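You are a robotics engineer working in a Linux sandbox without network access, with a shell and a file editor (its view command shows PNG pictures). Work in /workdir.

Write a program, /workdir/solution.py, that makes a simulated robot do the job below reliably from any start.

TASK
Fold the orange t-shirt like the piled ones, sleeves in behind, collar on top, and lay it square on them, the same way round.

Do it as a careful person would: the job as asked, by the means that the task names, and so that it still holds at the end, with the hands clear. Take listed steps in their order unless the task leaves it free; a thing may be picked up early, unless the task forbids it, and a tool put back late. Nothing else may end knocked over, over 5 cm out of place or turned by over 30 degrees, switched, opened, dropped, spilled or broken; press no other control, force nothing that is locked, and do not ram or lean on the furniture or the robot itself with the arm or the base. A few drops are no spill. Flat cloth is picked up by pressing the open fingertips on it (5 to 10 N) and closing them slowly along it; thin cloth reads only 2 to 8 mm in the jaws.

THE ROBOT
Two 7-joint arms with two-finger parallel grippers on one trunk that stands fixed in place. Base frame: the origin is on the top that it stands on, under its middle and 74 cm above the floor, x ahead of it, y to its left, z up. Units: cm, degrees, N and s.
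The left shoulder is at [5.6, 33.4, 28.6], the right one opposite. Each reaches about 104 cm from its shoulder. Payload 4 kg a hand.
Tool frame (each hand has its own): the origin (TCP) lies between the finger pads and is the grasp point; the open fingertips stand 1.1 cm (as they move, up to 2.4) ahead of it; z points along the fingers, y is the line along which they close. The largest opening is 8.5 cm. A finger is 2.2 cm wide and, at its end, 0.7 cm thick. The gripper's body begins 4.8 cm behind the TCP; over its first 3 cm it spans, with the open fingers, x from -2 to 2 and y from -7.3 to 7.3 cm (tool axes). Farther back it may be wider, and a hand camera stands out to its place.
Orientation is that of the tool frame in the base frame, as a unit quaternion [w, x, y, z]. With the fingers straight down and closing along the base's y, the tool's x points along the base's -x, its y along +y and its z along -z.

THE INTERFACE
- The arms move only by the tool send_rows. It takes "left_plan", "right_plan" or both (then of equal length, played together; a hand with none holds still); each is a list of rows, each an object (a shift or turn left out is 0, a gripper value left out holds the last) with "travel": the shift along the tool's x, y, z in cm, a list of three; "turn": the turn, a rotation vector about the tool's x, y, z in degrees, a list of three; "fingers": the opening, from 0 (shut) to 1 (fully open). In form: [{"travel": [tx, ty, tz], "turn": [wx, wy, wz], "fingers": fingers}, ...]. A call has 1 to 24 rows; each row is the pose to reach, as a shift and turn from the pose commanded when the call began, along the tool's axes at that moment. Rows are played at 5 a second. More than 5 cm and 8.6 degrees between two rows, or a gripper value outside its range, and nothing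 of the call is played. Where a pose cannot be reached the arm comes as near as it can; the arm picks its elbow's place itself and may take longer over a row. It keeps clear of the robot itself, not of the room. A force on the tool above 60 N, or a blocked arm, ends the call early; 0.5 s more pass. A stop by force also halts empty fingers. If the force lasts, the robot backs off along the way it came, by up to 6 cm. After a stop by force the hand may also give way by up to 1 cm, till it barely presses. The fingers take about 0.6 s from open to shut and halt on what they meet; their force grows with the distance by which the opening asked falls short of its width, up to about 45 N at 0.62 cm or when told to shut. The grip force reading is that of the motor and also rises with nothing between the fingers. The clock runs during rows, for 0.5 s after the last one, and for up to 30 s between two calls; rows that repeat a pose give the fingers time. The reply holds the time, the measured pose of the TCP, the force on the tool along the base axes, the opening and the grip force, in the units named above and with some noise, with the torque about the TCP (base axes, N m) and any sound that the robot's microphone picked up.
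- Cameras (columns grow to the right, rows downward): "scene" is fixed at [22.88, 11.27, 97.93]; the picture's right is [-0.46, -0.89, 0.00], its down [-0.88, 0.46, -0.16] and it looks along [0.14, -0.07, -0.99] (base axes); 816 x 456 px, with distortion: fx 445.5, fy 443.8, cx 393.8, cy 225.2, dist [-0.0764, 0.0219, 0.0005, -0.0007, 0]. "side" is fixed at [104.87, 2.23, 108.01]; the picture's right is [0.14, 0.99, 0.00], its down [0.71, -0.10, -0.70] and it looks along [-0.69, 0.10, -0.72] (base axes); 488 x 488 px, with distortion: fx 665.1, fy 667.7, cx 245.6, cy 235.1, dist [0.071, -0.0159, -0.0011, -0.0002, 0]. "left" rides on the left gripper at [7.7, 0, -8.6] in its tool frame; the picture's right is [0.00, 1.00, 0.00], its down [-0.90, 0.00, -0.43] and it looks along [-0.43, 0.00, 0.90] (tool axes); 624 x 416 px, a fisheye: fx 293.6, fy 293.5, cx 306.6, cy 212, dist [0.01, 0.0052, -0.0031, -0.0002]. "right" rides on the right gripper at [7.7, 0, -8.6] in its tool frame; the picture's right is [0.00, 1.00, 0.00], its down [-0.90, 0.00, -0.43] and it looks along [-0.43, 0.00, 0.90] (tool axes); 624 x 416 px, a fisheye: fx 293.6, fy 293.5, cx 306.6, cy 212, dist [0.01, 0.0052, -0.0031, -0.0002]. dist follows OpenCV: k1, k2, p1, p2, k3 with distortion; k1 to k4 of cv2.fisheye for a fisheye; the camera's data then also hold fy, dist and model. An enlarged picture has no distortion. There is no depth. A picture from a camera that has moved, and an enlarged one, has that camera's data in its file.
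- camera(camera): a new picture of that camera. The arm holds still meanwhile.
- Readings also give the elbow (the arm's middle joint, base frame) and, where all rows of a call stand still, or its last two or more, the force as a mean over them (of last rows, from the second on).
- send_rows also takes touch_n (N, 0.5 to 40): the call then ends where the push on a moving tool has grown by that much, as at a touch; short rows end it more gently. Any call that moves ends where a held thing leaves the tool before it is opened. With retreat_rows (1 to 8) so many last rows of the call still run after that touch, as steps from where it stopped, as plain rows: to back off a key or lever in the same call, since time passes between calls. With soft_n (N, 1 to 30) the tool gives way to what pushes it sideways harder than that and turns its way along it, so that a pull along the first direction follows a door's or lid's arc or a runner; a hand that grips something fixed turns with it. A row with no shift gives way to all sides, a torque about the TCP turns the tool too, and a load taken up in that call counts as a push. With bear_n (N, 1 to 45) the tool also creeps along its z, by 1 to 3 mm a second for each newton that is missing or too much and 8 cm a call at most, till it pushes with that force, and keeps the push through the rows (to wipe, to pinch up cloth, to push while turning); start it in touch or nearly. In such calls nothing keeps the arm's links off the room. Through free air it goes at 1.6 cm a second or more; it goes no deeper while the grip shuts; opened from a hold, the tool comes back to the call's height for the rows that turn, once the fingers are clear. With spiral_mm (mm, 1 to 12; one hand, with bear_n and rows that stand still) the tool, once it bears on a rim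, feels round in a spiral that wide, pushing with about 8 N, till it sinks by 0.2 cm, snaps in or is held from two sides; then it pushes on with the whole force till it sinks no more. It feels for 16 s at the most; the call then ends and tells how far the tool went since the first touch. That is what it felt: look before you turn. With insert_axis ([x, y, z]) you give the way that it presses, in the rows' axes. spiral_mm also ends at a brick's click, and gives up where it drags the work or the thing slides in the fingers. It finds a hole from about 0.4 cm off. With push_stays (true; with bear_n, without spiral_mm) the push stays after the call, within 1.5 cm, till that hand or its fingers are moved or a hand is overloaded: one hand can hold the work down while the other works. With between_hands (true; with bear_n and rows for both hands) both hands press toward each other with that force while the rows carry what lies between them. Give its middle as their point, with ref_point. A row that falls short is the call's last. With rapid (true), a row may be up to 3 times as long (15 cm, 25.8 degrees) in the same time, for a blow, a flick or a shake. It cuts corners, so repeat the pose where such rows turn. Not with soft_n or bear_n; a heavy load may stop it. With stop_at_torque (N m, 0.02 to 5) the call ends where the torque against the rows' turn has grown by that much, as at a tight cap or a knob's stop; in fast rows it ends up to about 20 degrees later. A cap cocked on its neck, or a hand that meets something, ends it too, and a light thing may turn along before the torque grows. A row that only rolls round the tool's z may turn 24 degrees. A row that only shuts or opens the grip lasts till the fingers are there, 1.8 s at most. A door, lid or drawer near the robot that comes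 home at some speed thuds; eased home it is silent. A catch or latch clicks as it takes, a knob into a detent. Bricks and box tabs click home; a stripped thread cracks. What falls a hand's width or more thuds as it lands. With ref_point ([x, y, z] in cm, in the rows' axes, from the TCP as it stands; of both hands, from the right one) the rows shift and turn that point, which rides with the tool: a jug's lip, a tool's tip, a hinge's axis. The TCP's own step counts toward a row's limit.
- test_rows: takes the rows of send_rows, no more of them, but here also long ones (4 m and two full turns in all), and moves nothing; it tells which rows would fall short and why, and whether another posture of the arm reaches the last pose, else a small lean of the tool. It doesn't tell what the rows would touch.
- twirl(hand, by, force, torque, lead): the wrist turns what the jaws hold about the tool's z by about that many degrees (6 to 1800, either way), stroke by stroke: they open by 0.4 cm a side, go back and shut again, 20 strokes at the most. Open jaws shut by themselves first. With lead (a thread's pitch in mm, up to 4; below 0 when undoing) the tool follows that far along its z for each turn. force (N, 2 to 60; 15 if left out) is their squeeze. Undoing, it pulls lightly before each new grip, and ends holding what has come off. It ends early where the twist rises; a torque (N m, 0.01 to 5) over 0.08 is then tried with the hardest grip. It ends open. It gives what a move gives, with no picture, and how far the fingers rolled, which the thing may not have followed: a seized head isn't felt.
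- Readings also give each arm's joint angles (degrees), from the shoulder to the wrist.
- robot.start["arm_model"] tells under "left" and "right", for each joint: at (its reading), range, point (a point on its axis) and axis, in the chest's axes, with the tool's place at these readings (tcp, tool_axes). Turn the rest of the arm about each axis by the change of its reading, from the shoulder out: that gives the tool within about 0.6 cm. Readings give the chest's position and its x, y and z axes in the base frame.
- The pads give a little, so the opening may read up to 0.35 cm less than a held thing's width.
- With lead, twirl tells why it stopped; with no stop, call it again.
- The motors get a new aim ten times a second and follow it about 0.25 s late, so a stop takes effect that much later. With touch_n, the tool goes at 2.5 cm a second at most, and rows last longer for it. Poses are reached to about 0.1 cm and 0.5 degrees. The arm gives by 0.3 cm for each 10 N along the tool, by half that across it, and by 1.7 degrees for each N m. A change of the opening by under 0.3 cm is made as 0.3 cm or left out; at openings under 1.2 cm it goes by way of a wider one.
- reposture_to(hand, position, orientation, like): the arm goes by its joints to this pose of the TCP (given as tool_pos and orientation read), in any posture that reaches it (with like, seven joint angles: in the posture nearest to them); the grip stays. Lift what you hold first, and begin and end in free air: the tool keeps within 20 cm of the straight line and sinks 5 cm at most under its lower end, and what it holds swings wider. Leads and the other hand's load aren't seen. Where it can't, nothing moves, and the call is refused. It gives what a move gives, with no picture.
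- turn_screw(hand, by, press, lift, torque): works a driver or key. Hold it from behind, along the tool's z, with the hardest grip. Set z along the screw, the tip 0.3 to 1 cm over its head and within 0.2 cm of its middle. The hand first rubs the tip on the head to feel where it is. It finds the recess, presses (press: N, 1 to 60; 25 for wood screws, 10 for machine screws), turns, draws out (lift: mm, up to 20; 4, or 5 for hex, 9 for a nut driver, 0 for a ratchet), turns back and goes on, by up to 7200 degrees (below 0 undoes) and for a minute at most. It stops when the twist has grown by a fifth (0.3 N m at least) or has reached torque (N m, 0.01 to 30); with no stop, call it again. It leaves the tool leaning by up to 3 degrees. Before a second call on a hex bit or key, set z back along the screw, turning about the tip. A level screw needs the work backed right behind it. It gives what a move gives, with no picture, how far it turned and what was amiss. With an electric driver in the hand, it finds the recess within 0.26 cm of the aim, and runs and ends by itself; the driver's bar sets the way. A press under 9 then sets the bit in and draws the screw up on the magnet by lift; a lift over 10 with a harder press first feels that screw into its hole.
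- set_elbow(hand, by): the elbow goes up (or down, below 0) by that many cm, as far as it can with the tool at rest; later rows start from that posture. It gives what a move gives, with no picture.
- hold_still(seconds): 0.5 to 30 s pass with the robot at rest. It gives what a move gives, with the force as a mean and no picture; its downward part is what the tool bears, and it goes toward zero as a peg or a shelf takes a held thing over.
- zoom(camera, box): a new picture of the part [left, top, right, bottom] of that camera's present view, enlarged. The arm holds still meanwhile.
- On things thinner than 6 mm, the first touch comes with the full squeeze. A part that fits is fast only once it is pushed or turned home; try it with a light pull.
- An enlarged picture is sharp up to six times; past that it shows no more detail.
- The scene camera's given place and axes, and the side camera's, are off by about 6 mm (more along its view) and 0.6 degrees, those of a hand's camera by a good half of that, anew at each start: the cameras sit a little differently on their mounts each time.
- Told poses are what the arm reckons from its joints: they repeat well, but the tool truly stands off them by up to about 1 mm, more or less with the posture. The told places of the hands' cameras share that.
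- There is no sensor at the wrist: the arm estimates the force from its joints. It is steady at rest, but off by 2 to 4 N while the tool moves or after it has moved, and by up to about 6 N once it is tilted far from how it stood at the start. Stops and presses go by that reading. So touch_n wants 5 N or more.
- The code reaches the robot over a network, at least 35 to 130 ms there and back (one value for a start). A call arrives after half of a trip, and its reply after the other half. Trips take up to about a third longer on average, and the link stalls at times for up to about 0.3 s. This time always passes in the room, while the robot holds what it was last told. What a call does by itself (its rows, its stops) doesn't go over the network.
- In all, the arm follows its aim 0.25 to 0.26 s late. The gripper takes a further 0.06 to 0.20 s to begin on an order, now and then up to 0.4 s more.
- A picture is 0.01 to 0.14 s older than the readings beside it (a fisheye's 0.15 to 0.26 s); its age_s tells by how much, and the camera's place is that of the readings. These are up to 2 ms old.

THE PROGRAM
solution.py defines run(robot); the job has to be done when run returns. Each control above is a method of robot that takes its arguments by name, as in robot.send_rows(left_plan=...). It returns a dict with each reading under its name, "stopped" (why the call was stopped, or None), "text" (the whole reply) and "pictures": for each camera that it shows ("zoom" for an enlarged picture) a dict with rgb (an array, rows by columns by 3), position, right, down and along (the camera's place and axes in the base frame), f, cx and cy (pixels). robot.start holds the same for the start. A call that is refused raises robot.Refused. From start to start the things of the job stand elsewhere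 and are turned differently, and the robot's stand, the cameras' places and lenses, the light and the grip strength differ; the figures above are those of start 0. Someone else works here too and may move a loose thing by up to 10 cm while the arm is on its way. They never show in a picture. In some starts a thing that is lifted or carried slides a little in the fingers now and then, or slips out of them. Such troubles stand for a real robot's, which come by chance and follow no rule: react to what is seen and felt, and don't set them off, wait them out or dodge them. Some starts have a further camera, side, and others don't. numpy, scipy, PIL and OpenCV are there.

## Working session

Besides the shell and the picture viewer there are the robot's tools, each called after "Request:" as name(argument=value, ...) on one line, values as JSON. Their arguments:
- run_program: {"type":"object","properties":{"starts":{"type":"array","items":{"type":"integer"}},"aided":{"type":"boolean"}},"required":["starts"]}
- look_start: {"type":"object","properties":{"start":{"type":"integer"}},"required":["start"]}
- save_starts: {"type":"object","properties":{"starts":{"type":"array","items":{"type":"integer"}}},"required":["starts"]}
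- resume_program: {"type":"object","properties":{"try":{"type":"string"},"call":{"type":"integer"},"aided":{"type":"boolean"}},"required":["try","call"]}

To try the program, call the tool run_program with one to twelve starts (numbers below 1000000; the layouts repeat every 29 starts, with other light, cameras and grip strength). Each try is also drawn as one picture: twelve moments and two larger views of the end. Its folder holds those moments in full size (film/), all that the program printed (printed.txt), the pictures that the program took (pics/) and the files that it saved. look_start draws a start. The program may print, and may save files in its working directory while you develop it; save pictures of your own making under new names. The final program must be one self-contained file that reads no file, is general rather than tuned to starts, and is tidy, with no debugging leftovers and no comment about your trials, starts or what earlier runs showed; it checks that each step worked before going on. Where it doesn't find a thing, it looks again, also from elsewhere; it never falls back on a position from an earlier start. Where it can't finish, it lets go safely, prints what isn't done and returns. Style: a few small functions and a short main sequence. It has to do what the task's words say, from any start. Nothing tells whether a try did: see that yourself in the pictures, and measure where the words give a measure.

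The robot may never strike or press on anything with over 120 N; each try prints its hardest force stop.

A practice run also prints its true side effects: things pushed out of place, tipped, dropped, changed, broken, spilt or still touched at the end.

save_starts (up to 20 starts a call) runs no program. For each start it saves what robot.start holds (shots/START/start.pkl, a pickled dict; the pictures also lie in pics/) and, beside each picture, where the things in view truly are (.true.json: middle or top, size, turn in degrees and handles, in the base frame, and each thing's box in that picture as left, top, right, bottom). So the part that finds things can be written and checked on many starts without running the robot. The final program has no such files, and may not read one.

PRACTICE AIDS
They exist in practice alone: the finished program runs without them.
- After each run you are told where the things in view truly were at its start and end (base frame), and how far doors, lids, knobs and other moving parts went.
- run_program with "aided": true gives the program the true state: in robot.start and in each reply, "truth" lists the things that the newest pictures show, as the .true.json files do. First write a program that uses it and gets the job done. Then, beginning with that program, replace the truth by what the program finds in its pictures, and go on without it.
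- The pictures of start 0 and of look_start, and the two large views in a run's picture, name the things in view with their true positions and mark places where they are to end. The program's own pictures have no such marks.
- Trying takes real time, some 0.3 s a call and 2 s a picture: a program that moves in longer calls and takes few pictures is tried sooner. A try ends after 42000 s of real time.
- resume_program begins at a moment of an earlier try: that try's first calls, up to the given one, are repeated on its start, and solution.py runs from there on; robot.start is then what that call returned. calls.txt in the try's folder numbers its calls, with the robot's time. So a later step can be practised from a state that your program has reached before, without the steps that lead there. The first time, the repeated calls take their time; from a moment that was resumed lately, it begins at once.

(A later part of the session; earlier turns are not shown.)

```bash
cd /workdir; cat src/a_base.py src/b_see.py
```

```text
"""Fold the orange t-shirt like the piled ones and lay it square on them.

Places on the table are complex numbers (x + iy, cm) and directions are unit complex numbers.
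A tool pose is [x, y, z, yaw, lean x, lean y]: the fingers point down but for the lean, and
yaw is the bearing of the hand's camera.
"""
import itertools
from collections import namedtuple

import cv2
import numpy as np
from scipy import ndimage
from scipy.spatial import cKDTree
from scipy.spatial.transform import Rotation


class Setback(Exception):
    """A step did not come out as it should."""


def heading(degrees):
    return np.exp(1j * np.radians(degrees))


def bearing(direction):
    return np.degrees(np.angle(direction))


def unit(vector):
    return vector / (np.abs(vector) + 1e-9)


def wrap(degrees):
    return (degrees + 180) % 360 - 180


def over(value):
    return np.maximum(value, 0)


def xy(places):
    return np.stack([np.real(places), np.imag(places)], -1)


def trace(corners, step=0.5):
    """Evenly spaced points along a line through the corners."""
    corners = np.asarray(corners, complex)
    along = np.r_[0, np.cumsum(np.abs(np.diff(corners)))]
    return np.interp(np.arange(step / 2, along[-1], step), along, corners)


class Frame(namedtuple("Frame", "origin ahead")):
    """A place and a direction on the table; local points are ahead + i * leftward."""

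    def world(self, local):
        return self.origin + self.ahead * local

    def local(self, world):
        return (world - self.origin) / self.ahead


# ---------------------------------------------------------------- seeing

CELL = 0.25
MAP_CORNER = -20 - 90j
MAP = MAP_CORNER + CELL * (np.arange(480)[:, None] + 1j * np.arange(720))


def lookup(layer, places):
    """The values of a map layer at these places."""
    cells = np.rint(xy(np.asarray(places) - MAP_CORNER) / CELL).astype(int)
    return layer[np.clip(cells[..., 0], 0, MAP.shape[0] - 1), np.clip(cells[..., 1], 0, MAP.shape[1] - 1)]


def disc(radius):
    size = 2 * round(radius / CELL) + 1
    return cv2.getStructuringElement(cv2.MORPH_ELLIPSE, (size, size))


def morph(mask, operation, radius):
    return cv2.morphologyEx(mask.astype(np.uint8), operation, disc(radius)) > 0


def depth_in(mask):
    """How far each cell lies inside the mask, in cm; below 0 outside."""
    inside, outside = (cv2.distanceTransform(m.astype(np.uint8), cv2.DIST_L2, 5) for m in (mask, ~mask))
    return CELL * np.clip(inside - outside - np.where(mask, 0.5, -0.5), -400, 400)


def largest(mask):
    labels, count = ndimage.label(mask)
    return labels == 1 + np.argmax(np.bincount(labels.ravel())[1:]) if count else mask


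def area(mask):
    return mask.sum() * CELL ** 2


def outline(mask):
    """The points round a mask, anticlockwise."""
    ring = max(cv2.findContours(mask.astype(np.uint8), cv2.RETR_EXTERNAL, cv2.CHAIN_APPROX_NONE)[0], key=len)
    return trace(MAP[ring[:, 0, 1], ring[:, 0, 0]], CELL)


def from_above(picture, height):
    """A hand camera's picture redrawn on the map, for things at that height; black where unseen."""
    rays = np.dstack([MAP.real, MAP.imag, np.full(MAP.shape, height)]) - picture["position"]
    right, down, along = (rays @ np.asarray(picture[axis]) for axis in ("right", "down", "along"))
    off_axis = np.hypot(right, down) + 1e-9
    angle = np.arctan2(off_axis, along)
    scale = angle * np.polyval([*picture["dist"][3::-1], 1], angle ** 2) / off_axis
    columns = np.where(angle < 1.05, right * scale * picture["f"] + picture["cx"], -9)
    rows = down * scale * picture["fy"] + picture["cy"]
    return cv2.remap(picture["rgb"], columns.astype(np.float32), rows.astype(np.float32), cv2.INTER_LINEAR)


def tints(image, blur):
    """Redness, yellowness and brightness of each cell."""
    smooth = cv2.GaussianBlur(image.astype(np.float32), (0, 0), blur / CELL)
    red, green, blue = np.log(smooth + 6).transpose(2, 0, 1)
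    return red - green, green - blue, smooth.max(2)


View = namedtuple("View", "shirt printed blue seen")


def read_view(picture, height=0.4):
    """Masks of the orange shirt, its yellow print, the blue pile and all that the picture shows."""
    image = from_above(picture, height)
    redness, yellowness, brightness = tints(image, 0.2)
    seen = morph(brightness > 28, cv2.MORPH_OPEN, 0.5)
    bare = seen & (np.abs(redness - 0.2) < 0.3)
    bare_red, bare_yellow = (np.median(tint[bare]) if bare.any() else 0.2 for tint in (redness, yellowness))
    orange = seen & (redness > bare_red + 0.26)
    if area(orange) > 50:
        orange &= redness > (bare_red + np.percentile(redness[orange], 30)) / 2 - 0.03
    printed = morph(seen & ~orange & (yellowness > bare_yellow + 0.45), cv2.MORPH_OPEN, 0.5)
    printed &= morph(orange, cv2.MORPH_DILATE, 3)
    shirt = morph(morph(orange | printed, cv2.MORPH_CLOSE, 0.5), cv2.MORPH_OPEN, 0.5)
    shirt = ndimage.binary_fill_holes(largest(shirt))
    blue = largest(morph(seen & (redness + yellowness < bare_red + bare_yellow - 0.65), cv2.MORPH_OPEN, 0.5))
    return View(shirt, printed & shirt, ndimage.binary_fill_holes(blue), seen)


def grain_of(image):
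    """The run of the stripes at each cell, as a doubled angle; long where they are all parallel."""
    shade = np.log(image[..., 1].astype(np.float32) + 6)
    slope_x, slope_y = np.gradient(cv2.GaussianBlur(shade, (0, 0), 1) - cv2.GaussianBlur(shade, (0, 0), 4))
    return ndimage.gaussian_filter(unit((slope_x + 1j * slope_y) ** 2), 1.5 / CELL)


def woodiness(picture):
    """How much each cell looks like the top before the robot (-2 to 2, 0 if unknown), and its grain."""
    image, view = from_above(picture, 0), read_view(picture)
    redness, yellowness, brightness = tints(image, 0.7)
    cloth = morph(view.shirt | view.blue, cv2.MORPH_DILATE, 4)
    known = morph(view.seen & (brightness > 55), cv2.MORPH_ERODE, 2.5) & ~cloth
    sample = known & (np.abs(MAP - 20) < 25)
    hue, grain = yellowness - 1.7 * redness, grain_of(image)
    run = unit((grain * np.abs(grain) ** 6)[sample].sum())
    score = np.clip((hue - np.percentile(hue[sample], 60)) / 0.03 + 1.2, -1, 1)
    score += np.clip(((grain / run).real - 0.45) / 0.25, -1, 1)
    return np.where(cloth, 1, score * known), run


def find_table(pictures):
    """The bare table top: the rectangle that holds the most wood, less what stands on it."""
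    scores, runs = zip(*map(woodiness, pictures))
    wood, places = ((np.sum(scores, 0) - 0.3) * (MAP.real > 10))[::2, ::2].ravel(), MAP[::2, ::2].ravel()
    best = -np.inf
    for across in np.sqrt(unit(sum(runs))) * heading(np.arange(-2, 2.1)):
        ways = across * 1j ** np.arange(4)
        reach = (places / ways[:, None]).real
        least = (FOOTINGS / ways[:, None]).real.max(1) + 4
        edges = least + 20
        for side in [*range(4)] * 2:
            within = np.delete(reach < edges[:, None], side, 0).all(0) & (reach[side] > least[side])
            gain = np.cumsum(np.bincount((2 * (reach[side, within] - least[side])).astype(int), wood[within], 1))
            edges[side] = least[side] + (1 + np.argmax(gain)) / 2
        total = wood[(reach < edges[:, None]).all(0)].sum()
        if total > best:
            best, top = total, ((MAP / ways[:, None, None]).real < edges[:, None, None]).all(0)
    foreign = ndimage.gaussian_filter(np.max(scores, 0), 2 / CELL) < 0.2
    foreign = morph(foreign & top & (MAP.real > 20), cv2.MORPH_OPEN, 4)
    return top, morph(foreign, cv2.MORPH_DILATE, 4)


Box = namedtuple("Box", "frame length width")
PILE_TOP = 4.2


def find_pile(view):
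    """The top shirt of the pile, its frame pointing to the collar; None if it is not in full view."""
    if area(view.blue) < 200 or (morph(view.blue, cv2.MORPH_DILATE, 1.5) & view.shirt).sum() > 150:
        return None
    middle, size, angle = cv2.minAreaRect(xy(outline(view.blue)).astype(np.float32))
    width, length = sorted(size)
    frame = Frame(complex(*middle), heading(angle + 90 * (size[1] > size[0])))
    local = frame.local(MAP[view.blue])
    central = local.real[np.abs(local.imag) < 2]
    if central.max() + central.min() > 0:
        frame = Frame(frame.origin, -frame.ahead)
    return Box(frame, length, width) if area(view.blue) > 0.85 * length * width else None


# The flat shirt from the middle between its neck points: toward the collar + i * across.
NECK, SHOULDER, CUFF, ARMPIT, HEM = 5.35j, -4.2 + 14j, -12.7 + 24.3j, -17.4 + 15.3j, -41.5 + 15.3j
NECKLINE = [np.conj(NECK), -1.4 - 2.6j, -1.7, -1.4 + 2.6j, NECK]
UPPER_EDGE = [[-2 - 9.5j, *NECKLINE, SHOULDER, CUFF, -18.6 + 20.3j, ARMPIT]]
YOKE = [[-2.7 - 11j, *NECKLINE, -2.7 + 11j]]
SKIRT = [[HEM + 17, HEM, np.conj(HEM), np.conj(HEM) + 17]]


def mirrored(edges):
    return [np.conj(edge[::-1]) for edge in edges]


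def frames_round(frame, shift, turn, shifts=5, turns=5):
    steps = np.linspace(-shift, shift, shifts)
    x, y, angle = (grid.reshape(-1, 1) for grid in np.meshgrid(steps, steps, np.linspace(-turn, turn, turns)))
    return Frame(frame.origin + x + 1j * y, frame.ahead * heading(angle))


def match(mask, edges, near=None):
    """The frame in which these anticlockwise edges lie best on the mask's outline, and their misfit in cm."""
    lines = [trace(edge, 1.0) for edge in edges]
    inward = np.concatenate([1j * unit(np.gradient(line)) for line in lines])
    points, depth = np.concatenate(lines), depth_in(mask)
    pivot = points.mean()
    probes, wanted = np.r_[points + 0.6 * inward, points - 0.6 * inward] - pivot, np.repeat([0.6, -0.6], len(points))

    def best(frames, every=1):
        misses = np.minimum(np.abs(lookup(depth, frames.world(probes[::every])) - wanted[::every]), 2.5)
        errors = np.sqrt((misses ** 2).mean(1))
        return [(errors[k], Frame(frames.origin[k, 0], frames.ahead[k, 0])) for k in np.argsort(errors)[:12]]

    if near:
        seeds = best(frames_round(Frame(near.world(pivot), near.ahead), 6, 16, 13, 9))[:1]
    else:
        spots = MAP[::5, ::5][depth[::5, ::5] > -3]
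        origins, angles = (grid.reshape(-1, 1) for grid in np.meshgrid(spots, np.arange(0, 360, 8)))
        seeds = best(Frame(origins, heading(angles)), 3)
    for shift, turn in ((1, 4), (0.3, 1.2)):
        seeds = [best(frames_round(frame, shift, turn))[0] for _, frame in seeds]
    error, frame = min(seeds, key=lambda seed: seed[0])
    return Frame(frame.world(-pivot), frame.ahead), error


def corner_at(mask, tip):
    """A frame at a place on the mask's outline that points out of the mask."""
    return Frame(tip, unit(tip - MAP[mask & (np.abs(MAP - tip) < 5)].mean()))


def box_round(mask, ahead):
    """The tightest box round a mask that points roughly that way."""
    directions = ahead * heading(np.arange(-20, 20.1, 0.5))
    local = xy(outline(mask) / directions[:, None])
    low, high = np.percentile(local, [2, 98], axis=1)
    k = np.argmin((high - low).prod(1))
    return Box(Frame(complex(*(high + low)[k] / 2) * directions[k], directions[k]), *(high - low)[k])
```

```bash
cd /workdir; cat src/c_arm.py dev/harness.py dev/tops.py dev/sheet.py dev/variants.py tmp/v.py
```

```text
# ---------------------------------------------------------------- arms

HANDS = ("left", "right")
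OTHER = {"left": "right", "right": "left"}
BASE = {"left": 6 + 33j, "right": 6 - 33j}
FOOTINGS = np.array([0, *BASE.values()])
SHOULDER_HEIGHT, UPPER_ARM, FOREARM = 28.6, 42.1, 31.4
TIP, WRIST = 2.4, 33.4  # from the shut fingertips back to the TCP, and to the wrist
HAND_BALLS = np.array([[0, 0, -2, 2], [0, 2.6, -7, 2.8], [0, -2.6, -7, 2.8], [0, 0, -12.5, 4.3], [0, 0, -19, 4.6],
                       [0, 0, -26, 4.6], [0, 0, -WRIST, 5.2], [7.7, 0, -12, 2.7], [5.5, 2.5, -18.5, 3],
                       [5.5, -2.5, -18.5, 3]])
FIXED_BALLS = np.array([[0, 0, 3, 6], [2, 0, 10, 5], [-13, 0, 70, 12]] + [[-z / 4, 0, z, 3] for z in range(18, 60, 7)]
                       + [[base.real, base.imag, z, 5] for base in BASE.values() for z in (4, 12, 20, 28)])
LOW, HOVER, FARTHEST = 9, 12, 68  # heights of the fingertips, and how far ahead any part of an arm may go
LEANS = np.r_[0, (np.array([[10], [22], [35], [50]]) * heading(np.arange(0, 360, 30))).ravel()]


def make_pose(place, height, yaw, lean=0):
    return np.stack(np.broadcast_arrays(np.real(place), np.imag(place), height, yaw, np.real(lean), np.imag(lean)), -1)


def place_of(pose):
    return pose[..., 0] + 1j * pose[..., 1]


def raised(pose, by):
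    return pose + make_pose(0, by, 0)


def turned(poses):
    """The tool's rotations at these poses."""
    _, _, _, yaw, lean_x, lean_y = np.reshape(poses, (-1, 6)).T
    upright = Rotation.from_euler("xz", np.c_[np.full_like(yaw, 180), yaw], degrees=True)
    return Rotation.from_rotvec(np.c_[lean_y, -lean_x, 0 * yaw], degrees=True) * upright


def dot(a, b):
    return (a * b).sum(-1, keepdims=True)


def normed(vectors):
    return vectors / np.sqrt(dot(vectors, vectors) + 1e-9)


def gaps(balls, others):
    """The least gap between each set of balls and each other set."""
    a, b = balls.reshape(-1, 4), others.reshape(-1, 4)
    squares = dot(a[:, :3], a[:, :3]) + dot(b[:, :3], b[:, :3]).T - 2 * a[:, :3] @ b[:, :3].T
    gap = np.sqrt(over(squares)) - a[:, 3:] - b[:, 3]
    return gap.reshape(*balls.shape[:2], *others.shape[:2]).min((1, 3))


def posture(hand, poses):
    """How awkward these poses are for the arm with its elbow up, and balls that cover the arm."""
    poses = np.reshape(poses, (-1, 6))
    axes = turned(poses).as_matrix()
    centres = poses[:, None, :3] + HAND_BALLS[:, :3] @ axes.transpose(0, 2, 1)
    shoulder, wrist = np.r_[xy(BASE[hand]), SHOULDER_HEIGHT], centres[:, 6]
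    span, line = np.linalg.norm(wrist - shoulder, axis=1, keepdims=True), normed(wrist - shoulder)
    along = (UPPER_ARM ** 2 - FOREARM ** 2 + span ** 2) / (2 * span)
    elbow = shoulder + along * line + np.sqrt(over(UPPER_ARM ** 2 - along ** 2)) * normed([0, 0, 1] - line * line[:, 2:])
    forearm, fingers = normed(wrist - elbow), axes[..., 2]
    hinge, outward = normed(np.cross(fingers, forearm)), place_of(wrist) - BASE[hand]
    bend = np.degrees(np.arccos(np.clip(dot(forearm, fingers)[:, 0], -1, 1)))
    roll = np.degrees(np.arccos(np.clip(dot(hinge, axes[..., 1])[:, 0], -1, 1)))
    roll = np.maximum(roll, np.abs(poses[:, 3] - bearing(outward)))
    links = np.stack([start + share * (elbow - start) for start in (wrist, shoulder + 0 * wrist)
                      for share in (0.25, 0.5, 0.75)] + [elbow], 1)
    balls = np.concatenate([np.dstack([centres, 0 * centres[..., 0] + HAND_BALLS[:, 3]]),
                            np.dstack([links, 0 * links[..., 0] + 5.2])], 1)
    room = np.minimum(gaps(balls[:, :13], FIXED_BALLS[None])[:, 0], (balls[:, 1:, 2] - balls[:, 1:, 3]).min(1))
    excess = [29.5 - span[:, 0], span[:, 0] - 68, (bend - 102) / 3, (25 - bend) / 4, (roll - 130) / 9,
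              (20 - np.abs(outward)) / 3, 1.5 * (2.5 - room), (balls[..., 0] + balls[..., 3]).max(1) - FARTHEST]
    return (over(np.array(excess)) ** 2).sum(0), balls


class Course:
    """A hand's way with the leans it could take at each pose; at low ones both fingertips stay level."""

    def __init__(self, hand, way, surcharge=0):
        low = way[:, 2:3] < LOW
        self.leans = np.where(low, heading(way[:, 3:4]) * np.linspace(-42, 42, len(LEANS)), LEANS)
        self.hand, self.poses = hand, way[:, None] + make_pose(0, 0, 0, self.leans)
        strain, balls = posture(hand, self.poses)
        self.costs = strain.reshape(self.leans.shape) + np.abs(self.leans) ** 2 / np.where(low, 900, 2400) + surcharge / len(way)
        if low[0]:
            self.costs[0] += posture(hand, raised(self.poses[0], HOVER))[0]
        self.balls = balls.reshape(*self.leans.shape, -1, 4)
        self.least = self.costs.min(1).sum()


def fit_pair(first, second, limit=np.inf):
    """The leans with which two courses stay in reach and clear of each other: the cost and the ways."""
    total, chosen = 0, []
    for k in range(len(first.poses)):
        costs = [course.costs[k].copy() for course in (first, second)]
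        for cost, course, last in zip(costs, (first, second), chosen[-1] if chosen else ()):
            cost += np.abs(course.leans[k] - course.leans[k - 1, last]) ** 2 / 900
        for spread in (0, 6):
            a, b = (np.flatnonzero(cost <= cost.min() + spread) for cost in costs)
            clash = over(5 - gaps(first.balls[k, a], second.balls[k, b])) ** 2
            if not clash.any():
                break
        both = costs[0][a, None] + costs[1][b] + clash
        i, j = np.unravel_index(both.argmin(), both.shape)
        total += both[i, j]
        chosen.append((a[i], b[j]))
        if total > limit:
            return np.inf, None
    steps = np.arange(len(chosen))
    return total, {course.hand: course.poses[steps, pick] for course, pick in zip((first, second), zip(*chosen))}


def best_pair(pairs):
    best = np.inf, None
    for first, second in sorted(pairs, key=lambda pair: pair[0].least + pair[1].least):
        if first.least + second.least < best[0]:
            best = min(best, fit_pair(first, second, best[0]), key=lambda result: result[0])
    return best


def pinch_courses(hand, way, twists):
    """The courses of a hand for a way that begins with a pinch: either way round, and a little twisted."""
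    for flip, twist in itertools.product((0, 180), twists):
        course = way + make_pose(0, 0, flip + twist)
        off = course[:, 3] - bearing(place_of(course) - BASE[hand])
        course[:, 3] -= 360 * round((off.min() + off.max()) / 720)
        yield Course(hand, course, (twist / 22) ** 2)


def rest_pose(hand):
    outward = heading(10 * np.sign(BASE[hand].imag))
    return make_pose(BASE[hand] + 27 * outward, 44, bearing(outward))


def plan_ways(ways, twists=(0, -25, 25)):
    """Fit yaws and leans to the hands' ways: the cost, and each hand's poses. A hand with no way rests."""
    stops = len(next(iter(ways.values())))
    ways = {hand: ways.get(hand, np.tile(rest_pose(hand), (stops, 1))) for hand in HANDS}
    courses = [pinch_courses(hand, way, twists) if way[0, 2] < LOW else [Course(hand, way)] for hand, way in ways.items()]
    return best_pair(itertools.product(*courses))


def reach_cost(hand, places, height=0):
    """A quick guess at how awkward it is to work at these places."""
    distance = np.abs(places - BASE[hand])
    near, far = over(30 - height / 4 - distance), over(distance - 64 + height / 4)
    return (near / 7) ** 2 + (over(near - 8) / 3) ** 2 + (far / 9) ** 2 + (over(19 - np.abs(places)) / 3) ** 2 + (over(12 - np.real(places)) / 4) ** 2


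def pair_cost(left, right, height=0):
    """A quick guess at how awkward it is to have the hands at these places together."""
    apart = []
    for sign, hand, own, other in ((-1, "left", left, right), (1, "right", right, left)):
        seen = (other - BASE[hand]) * np.conj(unit(own - BASE[hand]))
        apart.append(np.where(seen.real < np.abs(own - BASE[hand]), sign * seen.imag, np.abs(own - other)))
    crossing = (over(15 - np.minimum(*apart)) / 5) ** 2
    return reach_cost("left", left, height) + reach_cost("right", right, height) + crossing


class Rig:
    """The robot, moved by poses of the fingertips."""

    def __init__(self, robot):
        self.robot, self.state = robot, dict(robot.start)
        self.yaw, self.holding = dict.fromkeys(HANDS, 0), set()

    def call(self, control, **arguments):
        reply = getattr(self.robot, control)(**arguments)
        self.state.update(reply)
        return reply

    def picture(self, hand):
        return self.call("camera", camera=hand)["pictures"][hand]

    def tool(self, hand):
        return np.array(self.state[hand + "_tool_pos"]), Rotation.from_quat(np.roll(self.state[hand + "_orientation"], -1))

    def pose(self, hand):
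        position, rotation = self.tool(hand)
        fingers = rotation.apply([0, 0, 1])
        lean = unit(place_of(fingers)) * np.degrees(np.arccos(np.clip(-fingers[2], -1, 1)))
        yaw = -bearing(place_of((turned(make_pose(0, 0, 0, lean))[0].inv() * rotation).apply([1, 0, 0])))
        tip = position + TIP * fingers
        return make_pose(place_of(tip), tip[2], self.yaw[hand] + wrap(yaw - self.yaw[hand]), lean)

    def holds(self, hand):
        return 0.12 < self.state[hand + "_grip_width"] < 2.4

    def settle(self, hand, pose):
        """Go to a pose by the joints, with the elbow up and the wrist in the middle of its range."""
        rotation, swivel = turned(pose)[0], float(-np.sign(BASE[hand].imag) * pose[3])
        self.call("reposture_to", hand=hand, position=(pose[:3] - rotation.apply([0, 0, TIP])).tolist(),
                  orientation=np.roll(rotation.as_quat(), 1).tolist(), like=[swivel, 15, 0, 90, 0, 75, 0])
        self.yaw[hand] = pose[3]

    def rows(self, hand, poses, openings):
        position, rotation = self.tool(hand)
        goals = turned(poses)
        travels = rotation.inv().apply(poses[:, :3] - goals.apply([0, 0, TIP]) - position)
        turns = (rotation.inv() * goals).as_rotvec(degrees=True)
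        return [{"travel": travel.tolist(), "turn": turn.tolist(),
                 **({} if np.isnan(cm) or hand in self.holding else {"fingers": cm / 8.5})}
                for travel, turn, cm in zip(travels, turns, openings)]

    def move(self, ways, openings=np.nan, step=4.4, **options):
        """Lead the hands through their poses together, free ones with these openings (cm); tell if they got there."""
        ways = {hand: np.vstack([self.pose(hand), way]) for hand, way in ways.items()}
        legs = np.abs(np.diff(list(ways.values()), axis=1))
        swing = np.linalg.norm(legs[..., 4:], axis=2) + legs[..., 3]
        counts = np.ceil(np.maximum(np.linalg.norm(legs[..., :3], axis=2) / step, swing / 8.2).max(0) + 1e-6).astype(int)
        times = np.concatenate([k + np.arange(1, count + 1) / count for k, count in enumerate(counts)])
        openings = np.repeat(np.broadcast_to(openings, counts.shape), counts).astype(float)
        for part in np.array_split(np.arange(len(times)), np.ceil(len(times) / 24)):
            poses = {hand: np.array([np.interp(times[part], np.arange(len(way)), column) for column in way.T]).T
                     for hand, way in ways.items()}
            plans = {hand + "_plan": self.rows(hand, poses[hand], openings[part]) for hand in ways}
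            stopped = self.call("send_rows", **plans, **options)["stopped"]
            self.yaw.update({hand: poses[hand][:, 3].mean() for hand in ways})
            self.yaw.update({hand: self.pose(hand)[3] for hand in ways})
            if stopped or any(np.linalg.norm(self.pose(hand)[:3] - poses[hand][-1, :3]) > 1.5 for hand in ways):
                return False
        return True

    def glide(self, ways, openings=np.nan):
        """Like move, with the hands leaning further where reach or the other hand asks for it."""
        stops = len(next(iter(ways.values())))
        _, fitted = fit_pair(*(Course(hand, ways.get(hand, np.tile(self.pose(hand), (stops, 1)))) for hand in HANDS))
        return self.move({hand: fitted[hand] for hand in ways}, openings)

    def travel(self, goals, openings=np.nan):
        """Bring hands to new poses through free air, together or one after the other."""
        shares = np.linspace(0, 1, 7)[:, None]
        ways = {hand: self.pose(hand) + shares * (goals.get(hand, self.pose(hand)) - self.pose(hand)) for hand in HANDS}
        for hand in goals:
            ways[hand][1:-1, 2] = np.maximum(ways[hand][1:-1, 2], HOVER)
        together, early, late = np.arange(1, 7), np.minimum(np.arange(1, 13), 6), over(np.arange(-5, 7))
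        timings = [(together, together)] + [(early, late), (late, early)] * (len(goals) == 2)
        _, fitted = best_pair([[Course(hand, ways[hand][timing], len(timing) / 6)
                                for hand, timing in zip(HANDS, pair)] for pair in timings])
        if not self.move({hand: np.vstack([fitted[hand][:-1], goals[hand]]) for hand in goals}, openings):
            raise Setback("a hand did not get to its place")
import time as _time, sys as _sys
_LOG = open('log.txt', 'w'); _T0 = _time.time(); _N = [0]
def log(*a): print(*a, file=_LOG, flush=True)
def _r(v, n=1): return str(np.round(np.asarray(v, float), n).tolist()).replace(' ', '').replace('.0,', ',').replace('.0]', ']')
def _c(z): return '(%.1f,%.1f)' % (np.real(z), np.imag(z))
def _where():
    f = _sys._getframe(2); st = []
    while f:
        if f.f_globals is globals() and not f.f_code.co_name.startswith(('_', '<')) and f.f_code.co_name not in ('call', 'move', 'run', 'picture'): st.append(f.f_code.co_name)
        f = f.f_back
    return '/'.join(st[::-1][-3:])
class _Out(BaseException): pass
_call = Rig.call
def _logged(self, control, **k):
    if _time.time() - _T0 > WALL and not self.holding: raise _Out()
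    r = _call(self, control, **k); _N[0] += 1
    head = '%d t%.1f w%d %s %s' % (_N[0], self.state['time_s'], _time.time() - _T0, _where(), k.get('camera', ''))
    if control == 'camera':
        for t in r.get('truth') or []:
            if 'own_corners' in t: head += ' TRUTH own %s neck %s open %s top %s' % (_r(t['own_corners']), _r(t['neck']), t['lies_open'], t['top_z'])
    else:
        for h in HANDS:
            if h + '_plan' in k or k.get('hand') == h: head += ' | %s %s F%s w%s ff%.0f q%s' % (h[0], _r(self.pose(h)), _r(r[h + '_force'], 0), r[h + '_grip_width'], r[h + '_finger_force'], _r(r[h + '_joint angles'], 0))
        odd = [l for l in r['text'].split('\n') if l and not l.startswith(('left_', 'right_', 'chest', 'time', 'truth'))]
        if r['stopped'] or odd: head += ' !! %s %s' % (r['stopped'], str(odd)[:200] if not r['stopped'] else '')
    log(head); return r
Rig.call = _logged
def _spy(name, after):
    f = globals()[name]
    def _g(*a, **k):
        r = f(*a, **k); after(r, *a, **k); return r
    globals()[name] = _g
def _shots(r, rig, *a, **k):
    for c in ('scene', 'side'):
        if c in rig.robot.start['pictures']: rig.call('camera', camera=c)
_spy('carry', _shots)
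_spy('match', lambda r, m, e, *a: log('   match n%d %.2f at %s %.0f area %d' % (sum(map(len, e)), r[1], _c(r[0].origin), bearing(r[0].ahead), area(m))))
_spy('choose_site', lambda r, *a: log('   site %.1f %s %.0f' % (r[0], _c(r[1].origin), bearing(r[1].ahead))))
_spy('find_pile', lambda r, *a: log('   pile', r and '%s %.1f %.1f x %.1f' % (_c(r.frame.origin), bearing(r.frame.ahead), r.length, r.width)))
_spy('box_round', lambda r, *a: log('   box %s %.1f %.1f x %.1f' % (_c(r.frame.origin), bearing(r.frame.ahead), r.length, r.width)))
_run = run
def run(robot):
    v = VARIANTS.get(robot.start['left_tool_pos'][0], {}); globals().update(v); log(v)
    try: _run(robot)
    except _Out: print('wall')
    except Exception:
        import traceback; log(traceback.format_exc()); print('EXC')
WALL = 6000
VARIANTS = {}
import sys,glob; sys.path.insert(0,'/workdir/dev')
from cam import *; from sheet import sheet
def grid(a,xr,yr,S,step=10):
    a=a[...,::-1].copy()
    for x in range(int(np.ceil(xr[0]/step))*step,xr[1]+1,step):
        for y in range(int(np.ceil(yr[0]/step))*step,yr[1]+1,step):
            cv2.drawMarker(a,(int((yr[1]-y)*S),int((xr[1]-x)*S)),(0,0,0),0,7,1)
    for x in range(int(np.ceil(xr[0]/step))*step,xr[1]+1,step): cv2.putText(a,str(x),(0,int((xr[1]-x)*S)+4),0,0.35,(255,0,0),1)
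    for y in range(int(np.ceil(yr[0]/step))*step,yr[1]+1,step): cv2.putText(a,str(y),(int((yr[1]-y)*S)-6,a.shape[0]-3),0,0.35,(255,0,0),1)
    return a
if __name__=='__main__':
    out,cols,S=sys.argv[1],int(sys.argv[2]),float(sys.argv[3]); xr=tuple(map(int,sys.argv[4].split(','))); yr=tuple(map(int,sys.argv[5].split(',')))
    fs=sys.argv[6:]
    cv2.imwrite(out,sheet([grid(top(load(f),xr,yr,S,0.5),xr,yr,S) for f in fs],cols,None,[f.split('/')[1].split('start')[-1]+' '+f.split('/')[-1][:-4] for f in fs]))
import sys, cv2, numpy as np
def sheet(ims, cols, w=None, labels=None):
    if w: ims=[cv2.resize(i,(w,int(i.shape[0]*w/i.shape[1])),interpolation=cv2.INTER_AREA) for i in ims]
    H=max(i.shape[0] for i in ims); W=max(i.shape[1] for i in ims)
    rows=(len(ims)+cols-1)//cols
    out=np.zeros((rows*H,cols*W,3),np.uint8)
    for k,i in enumerate(ims):
        r,c=divmod(k,cols); out[r*H:r*H+i.shape[0],c*W:c*W+i.shape[1]]=i
        if labels: cv2.putText(out,str(labels[k]),(c*W+4,r*H+16),0,0.55,(0,0,0),3); cv2.putText(out,str(labels[k]),(c*W+4,r*H+16),0,0.55,(0,255,255),1)
    return out
if __name__=='__main__':
    out,cols,w=sys.argv[1],int(sys.argv[2]),int(sys.argv[3]); fs=sys.argv[4:]
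    cv2.imwrite(out,sheet([cv2.imread(f) for f in fs],cols,w,[f.split('/')[-1][:-4] if 'shots' not in f else f.split('/')[1] for f in fs]))
import sys,pickle; sys.path.insert(0,'/workdir/dev'); import build
def write(V,wall=5400,extra=''):
    T={}
    for i,v in V.items():
        s=pickle.load(open(f'/workdir/shots/{i}/start.pkl','rb')); T[s['left_tool_pos'][0]]=v; print(i,'side' in s['pictures'],end='; ')
    assert len(T)==len(V)
    open('/workdir/solution.py','w').write(build.build('harness.py')+'WALL = %d\nVARIANTS = %r\n'%(wall,T)+extra)
import sys; sys.path.insert(0,'/workdir/dev'); from variants import write
write({9:dict(GAPE=3.5,SHOULDER_GRIP=12.5,FACE_UP=8,FINISH=3),12:dict(GAPE=3.0,SHOULDER_GRIP=10,FACE_UP=-8,FINISH=5),
5:dict(GAPE=3.5,SHOULDER_GRIP=12.5,FACE_UP=-8,FINISH=1),20:dict(GAPE=3.0,SHOULDER_GRIP=10,FACE_UP=8,FINISH=6),
24:dict(GAPE=4.2,SHOULDER_GRIP=14,FACE_UP=0,FINISH=1),10:dict(GAPE=3.5,SHOULDER_GRIP=11,FACE_UP=0,FINISH=3)},4800)
```

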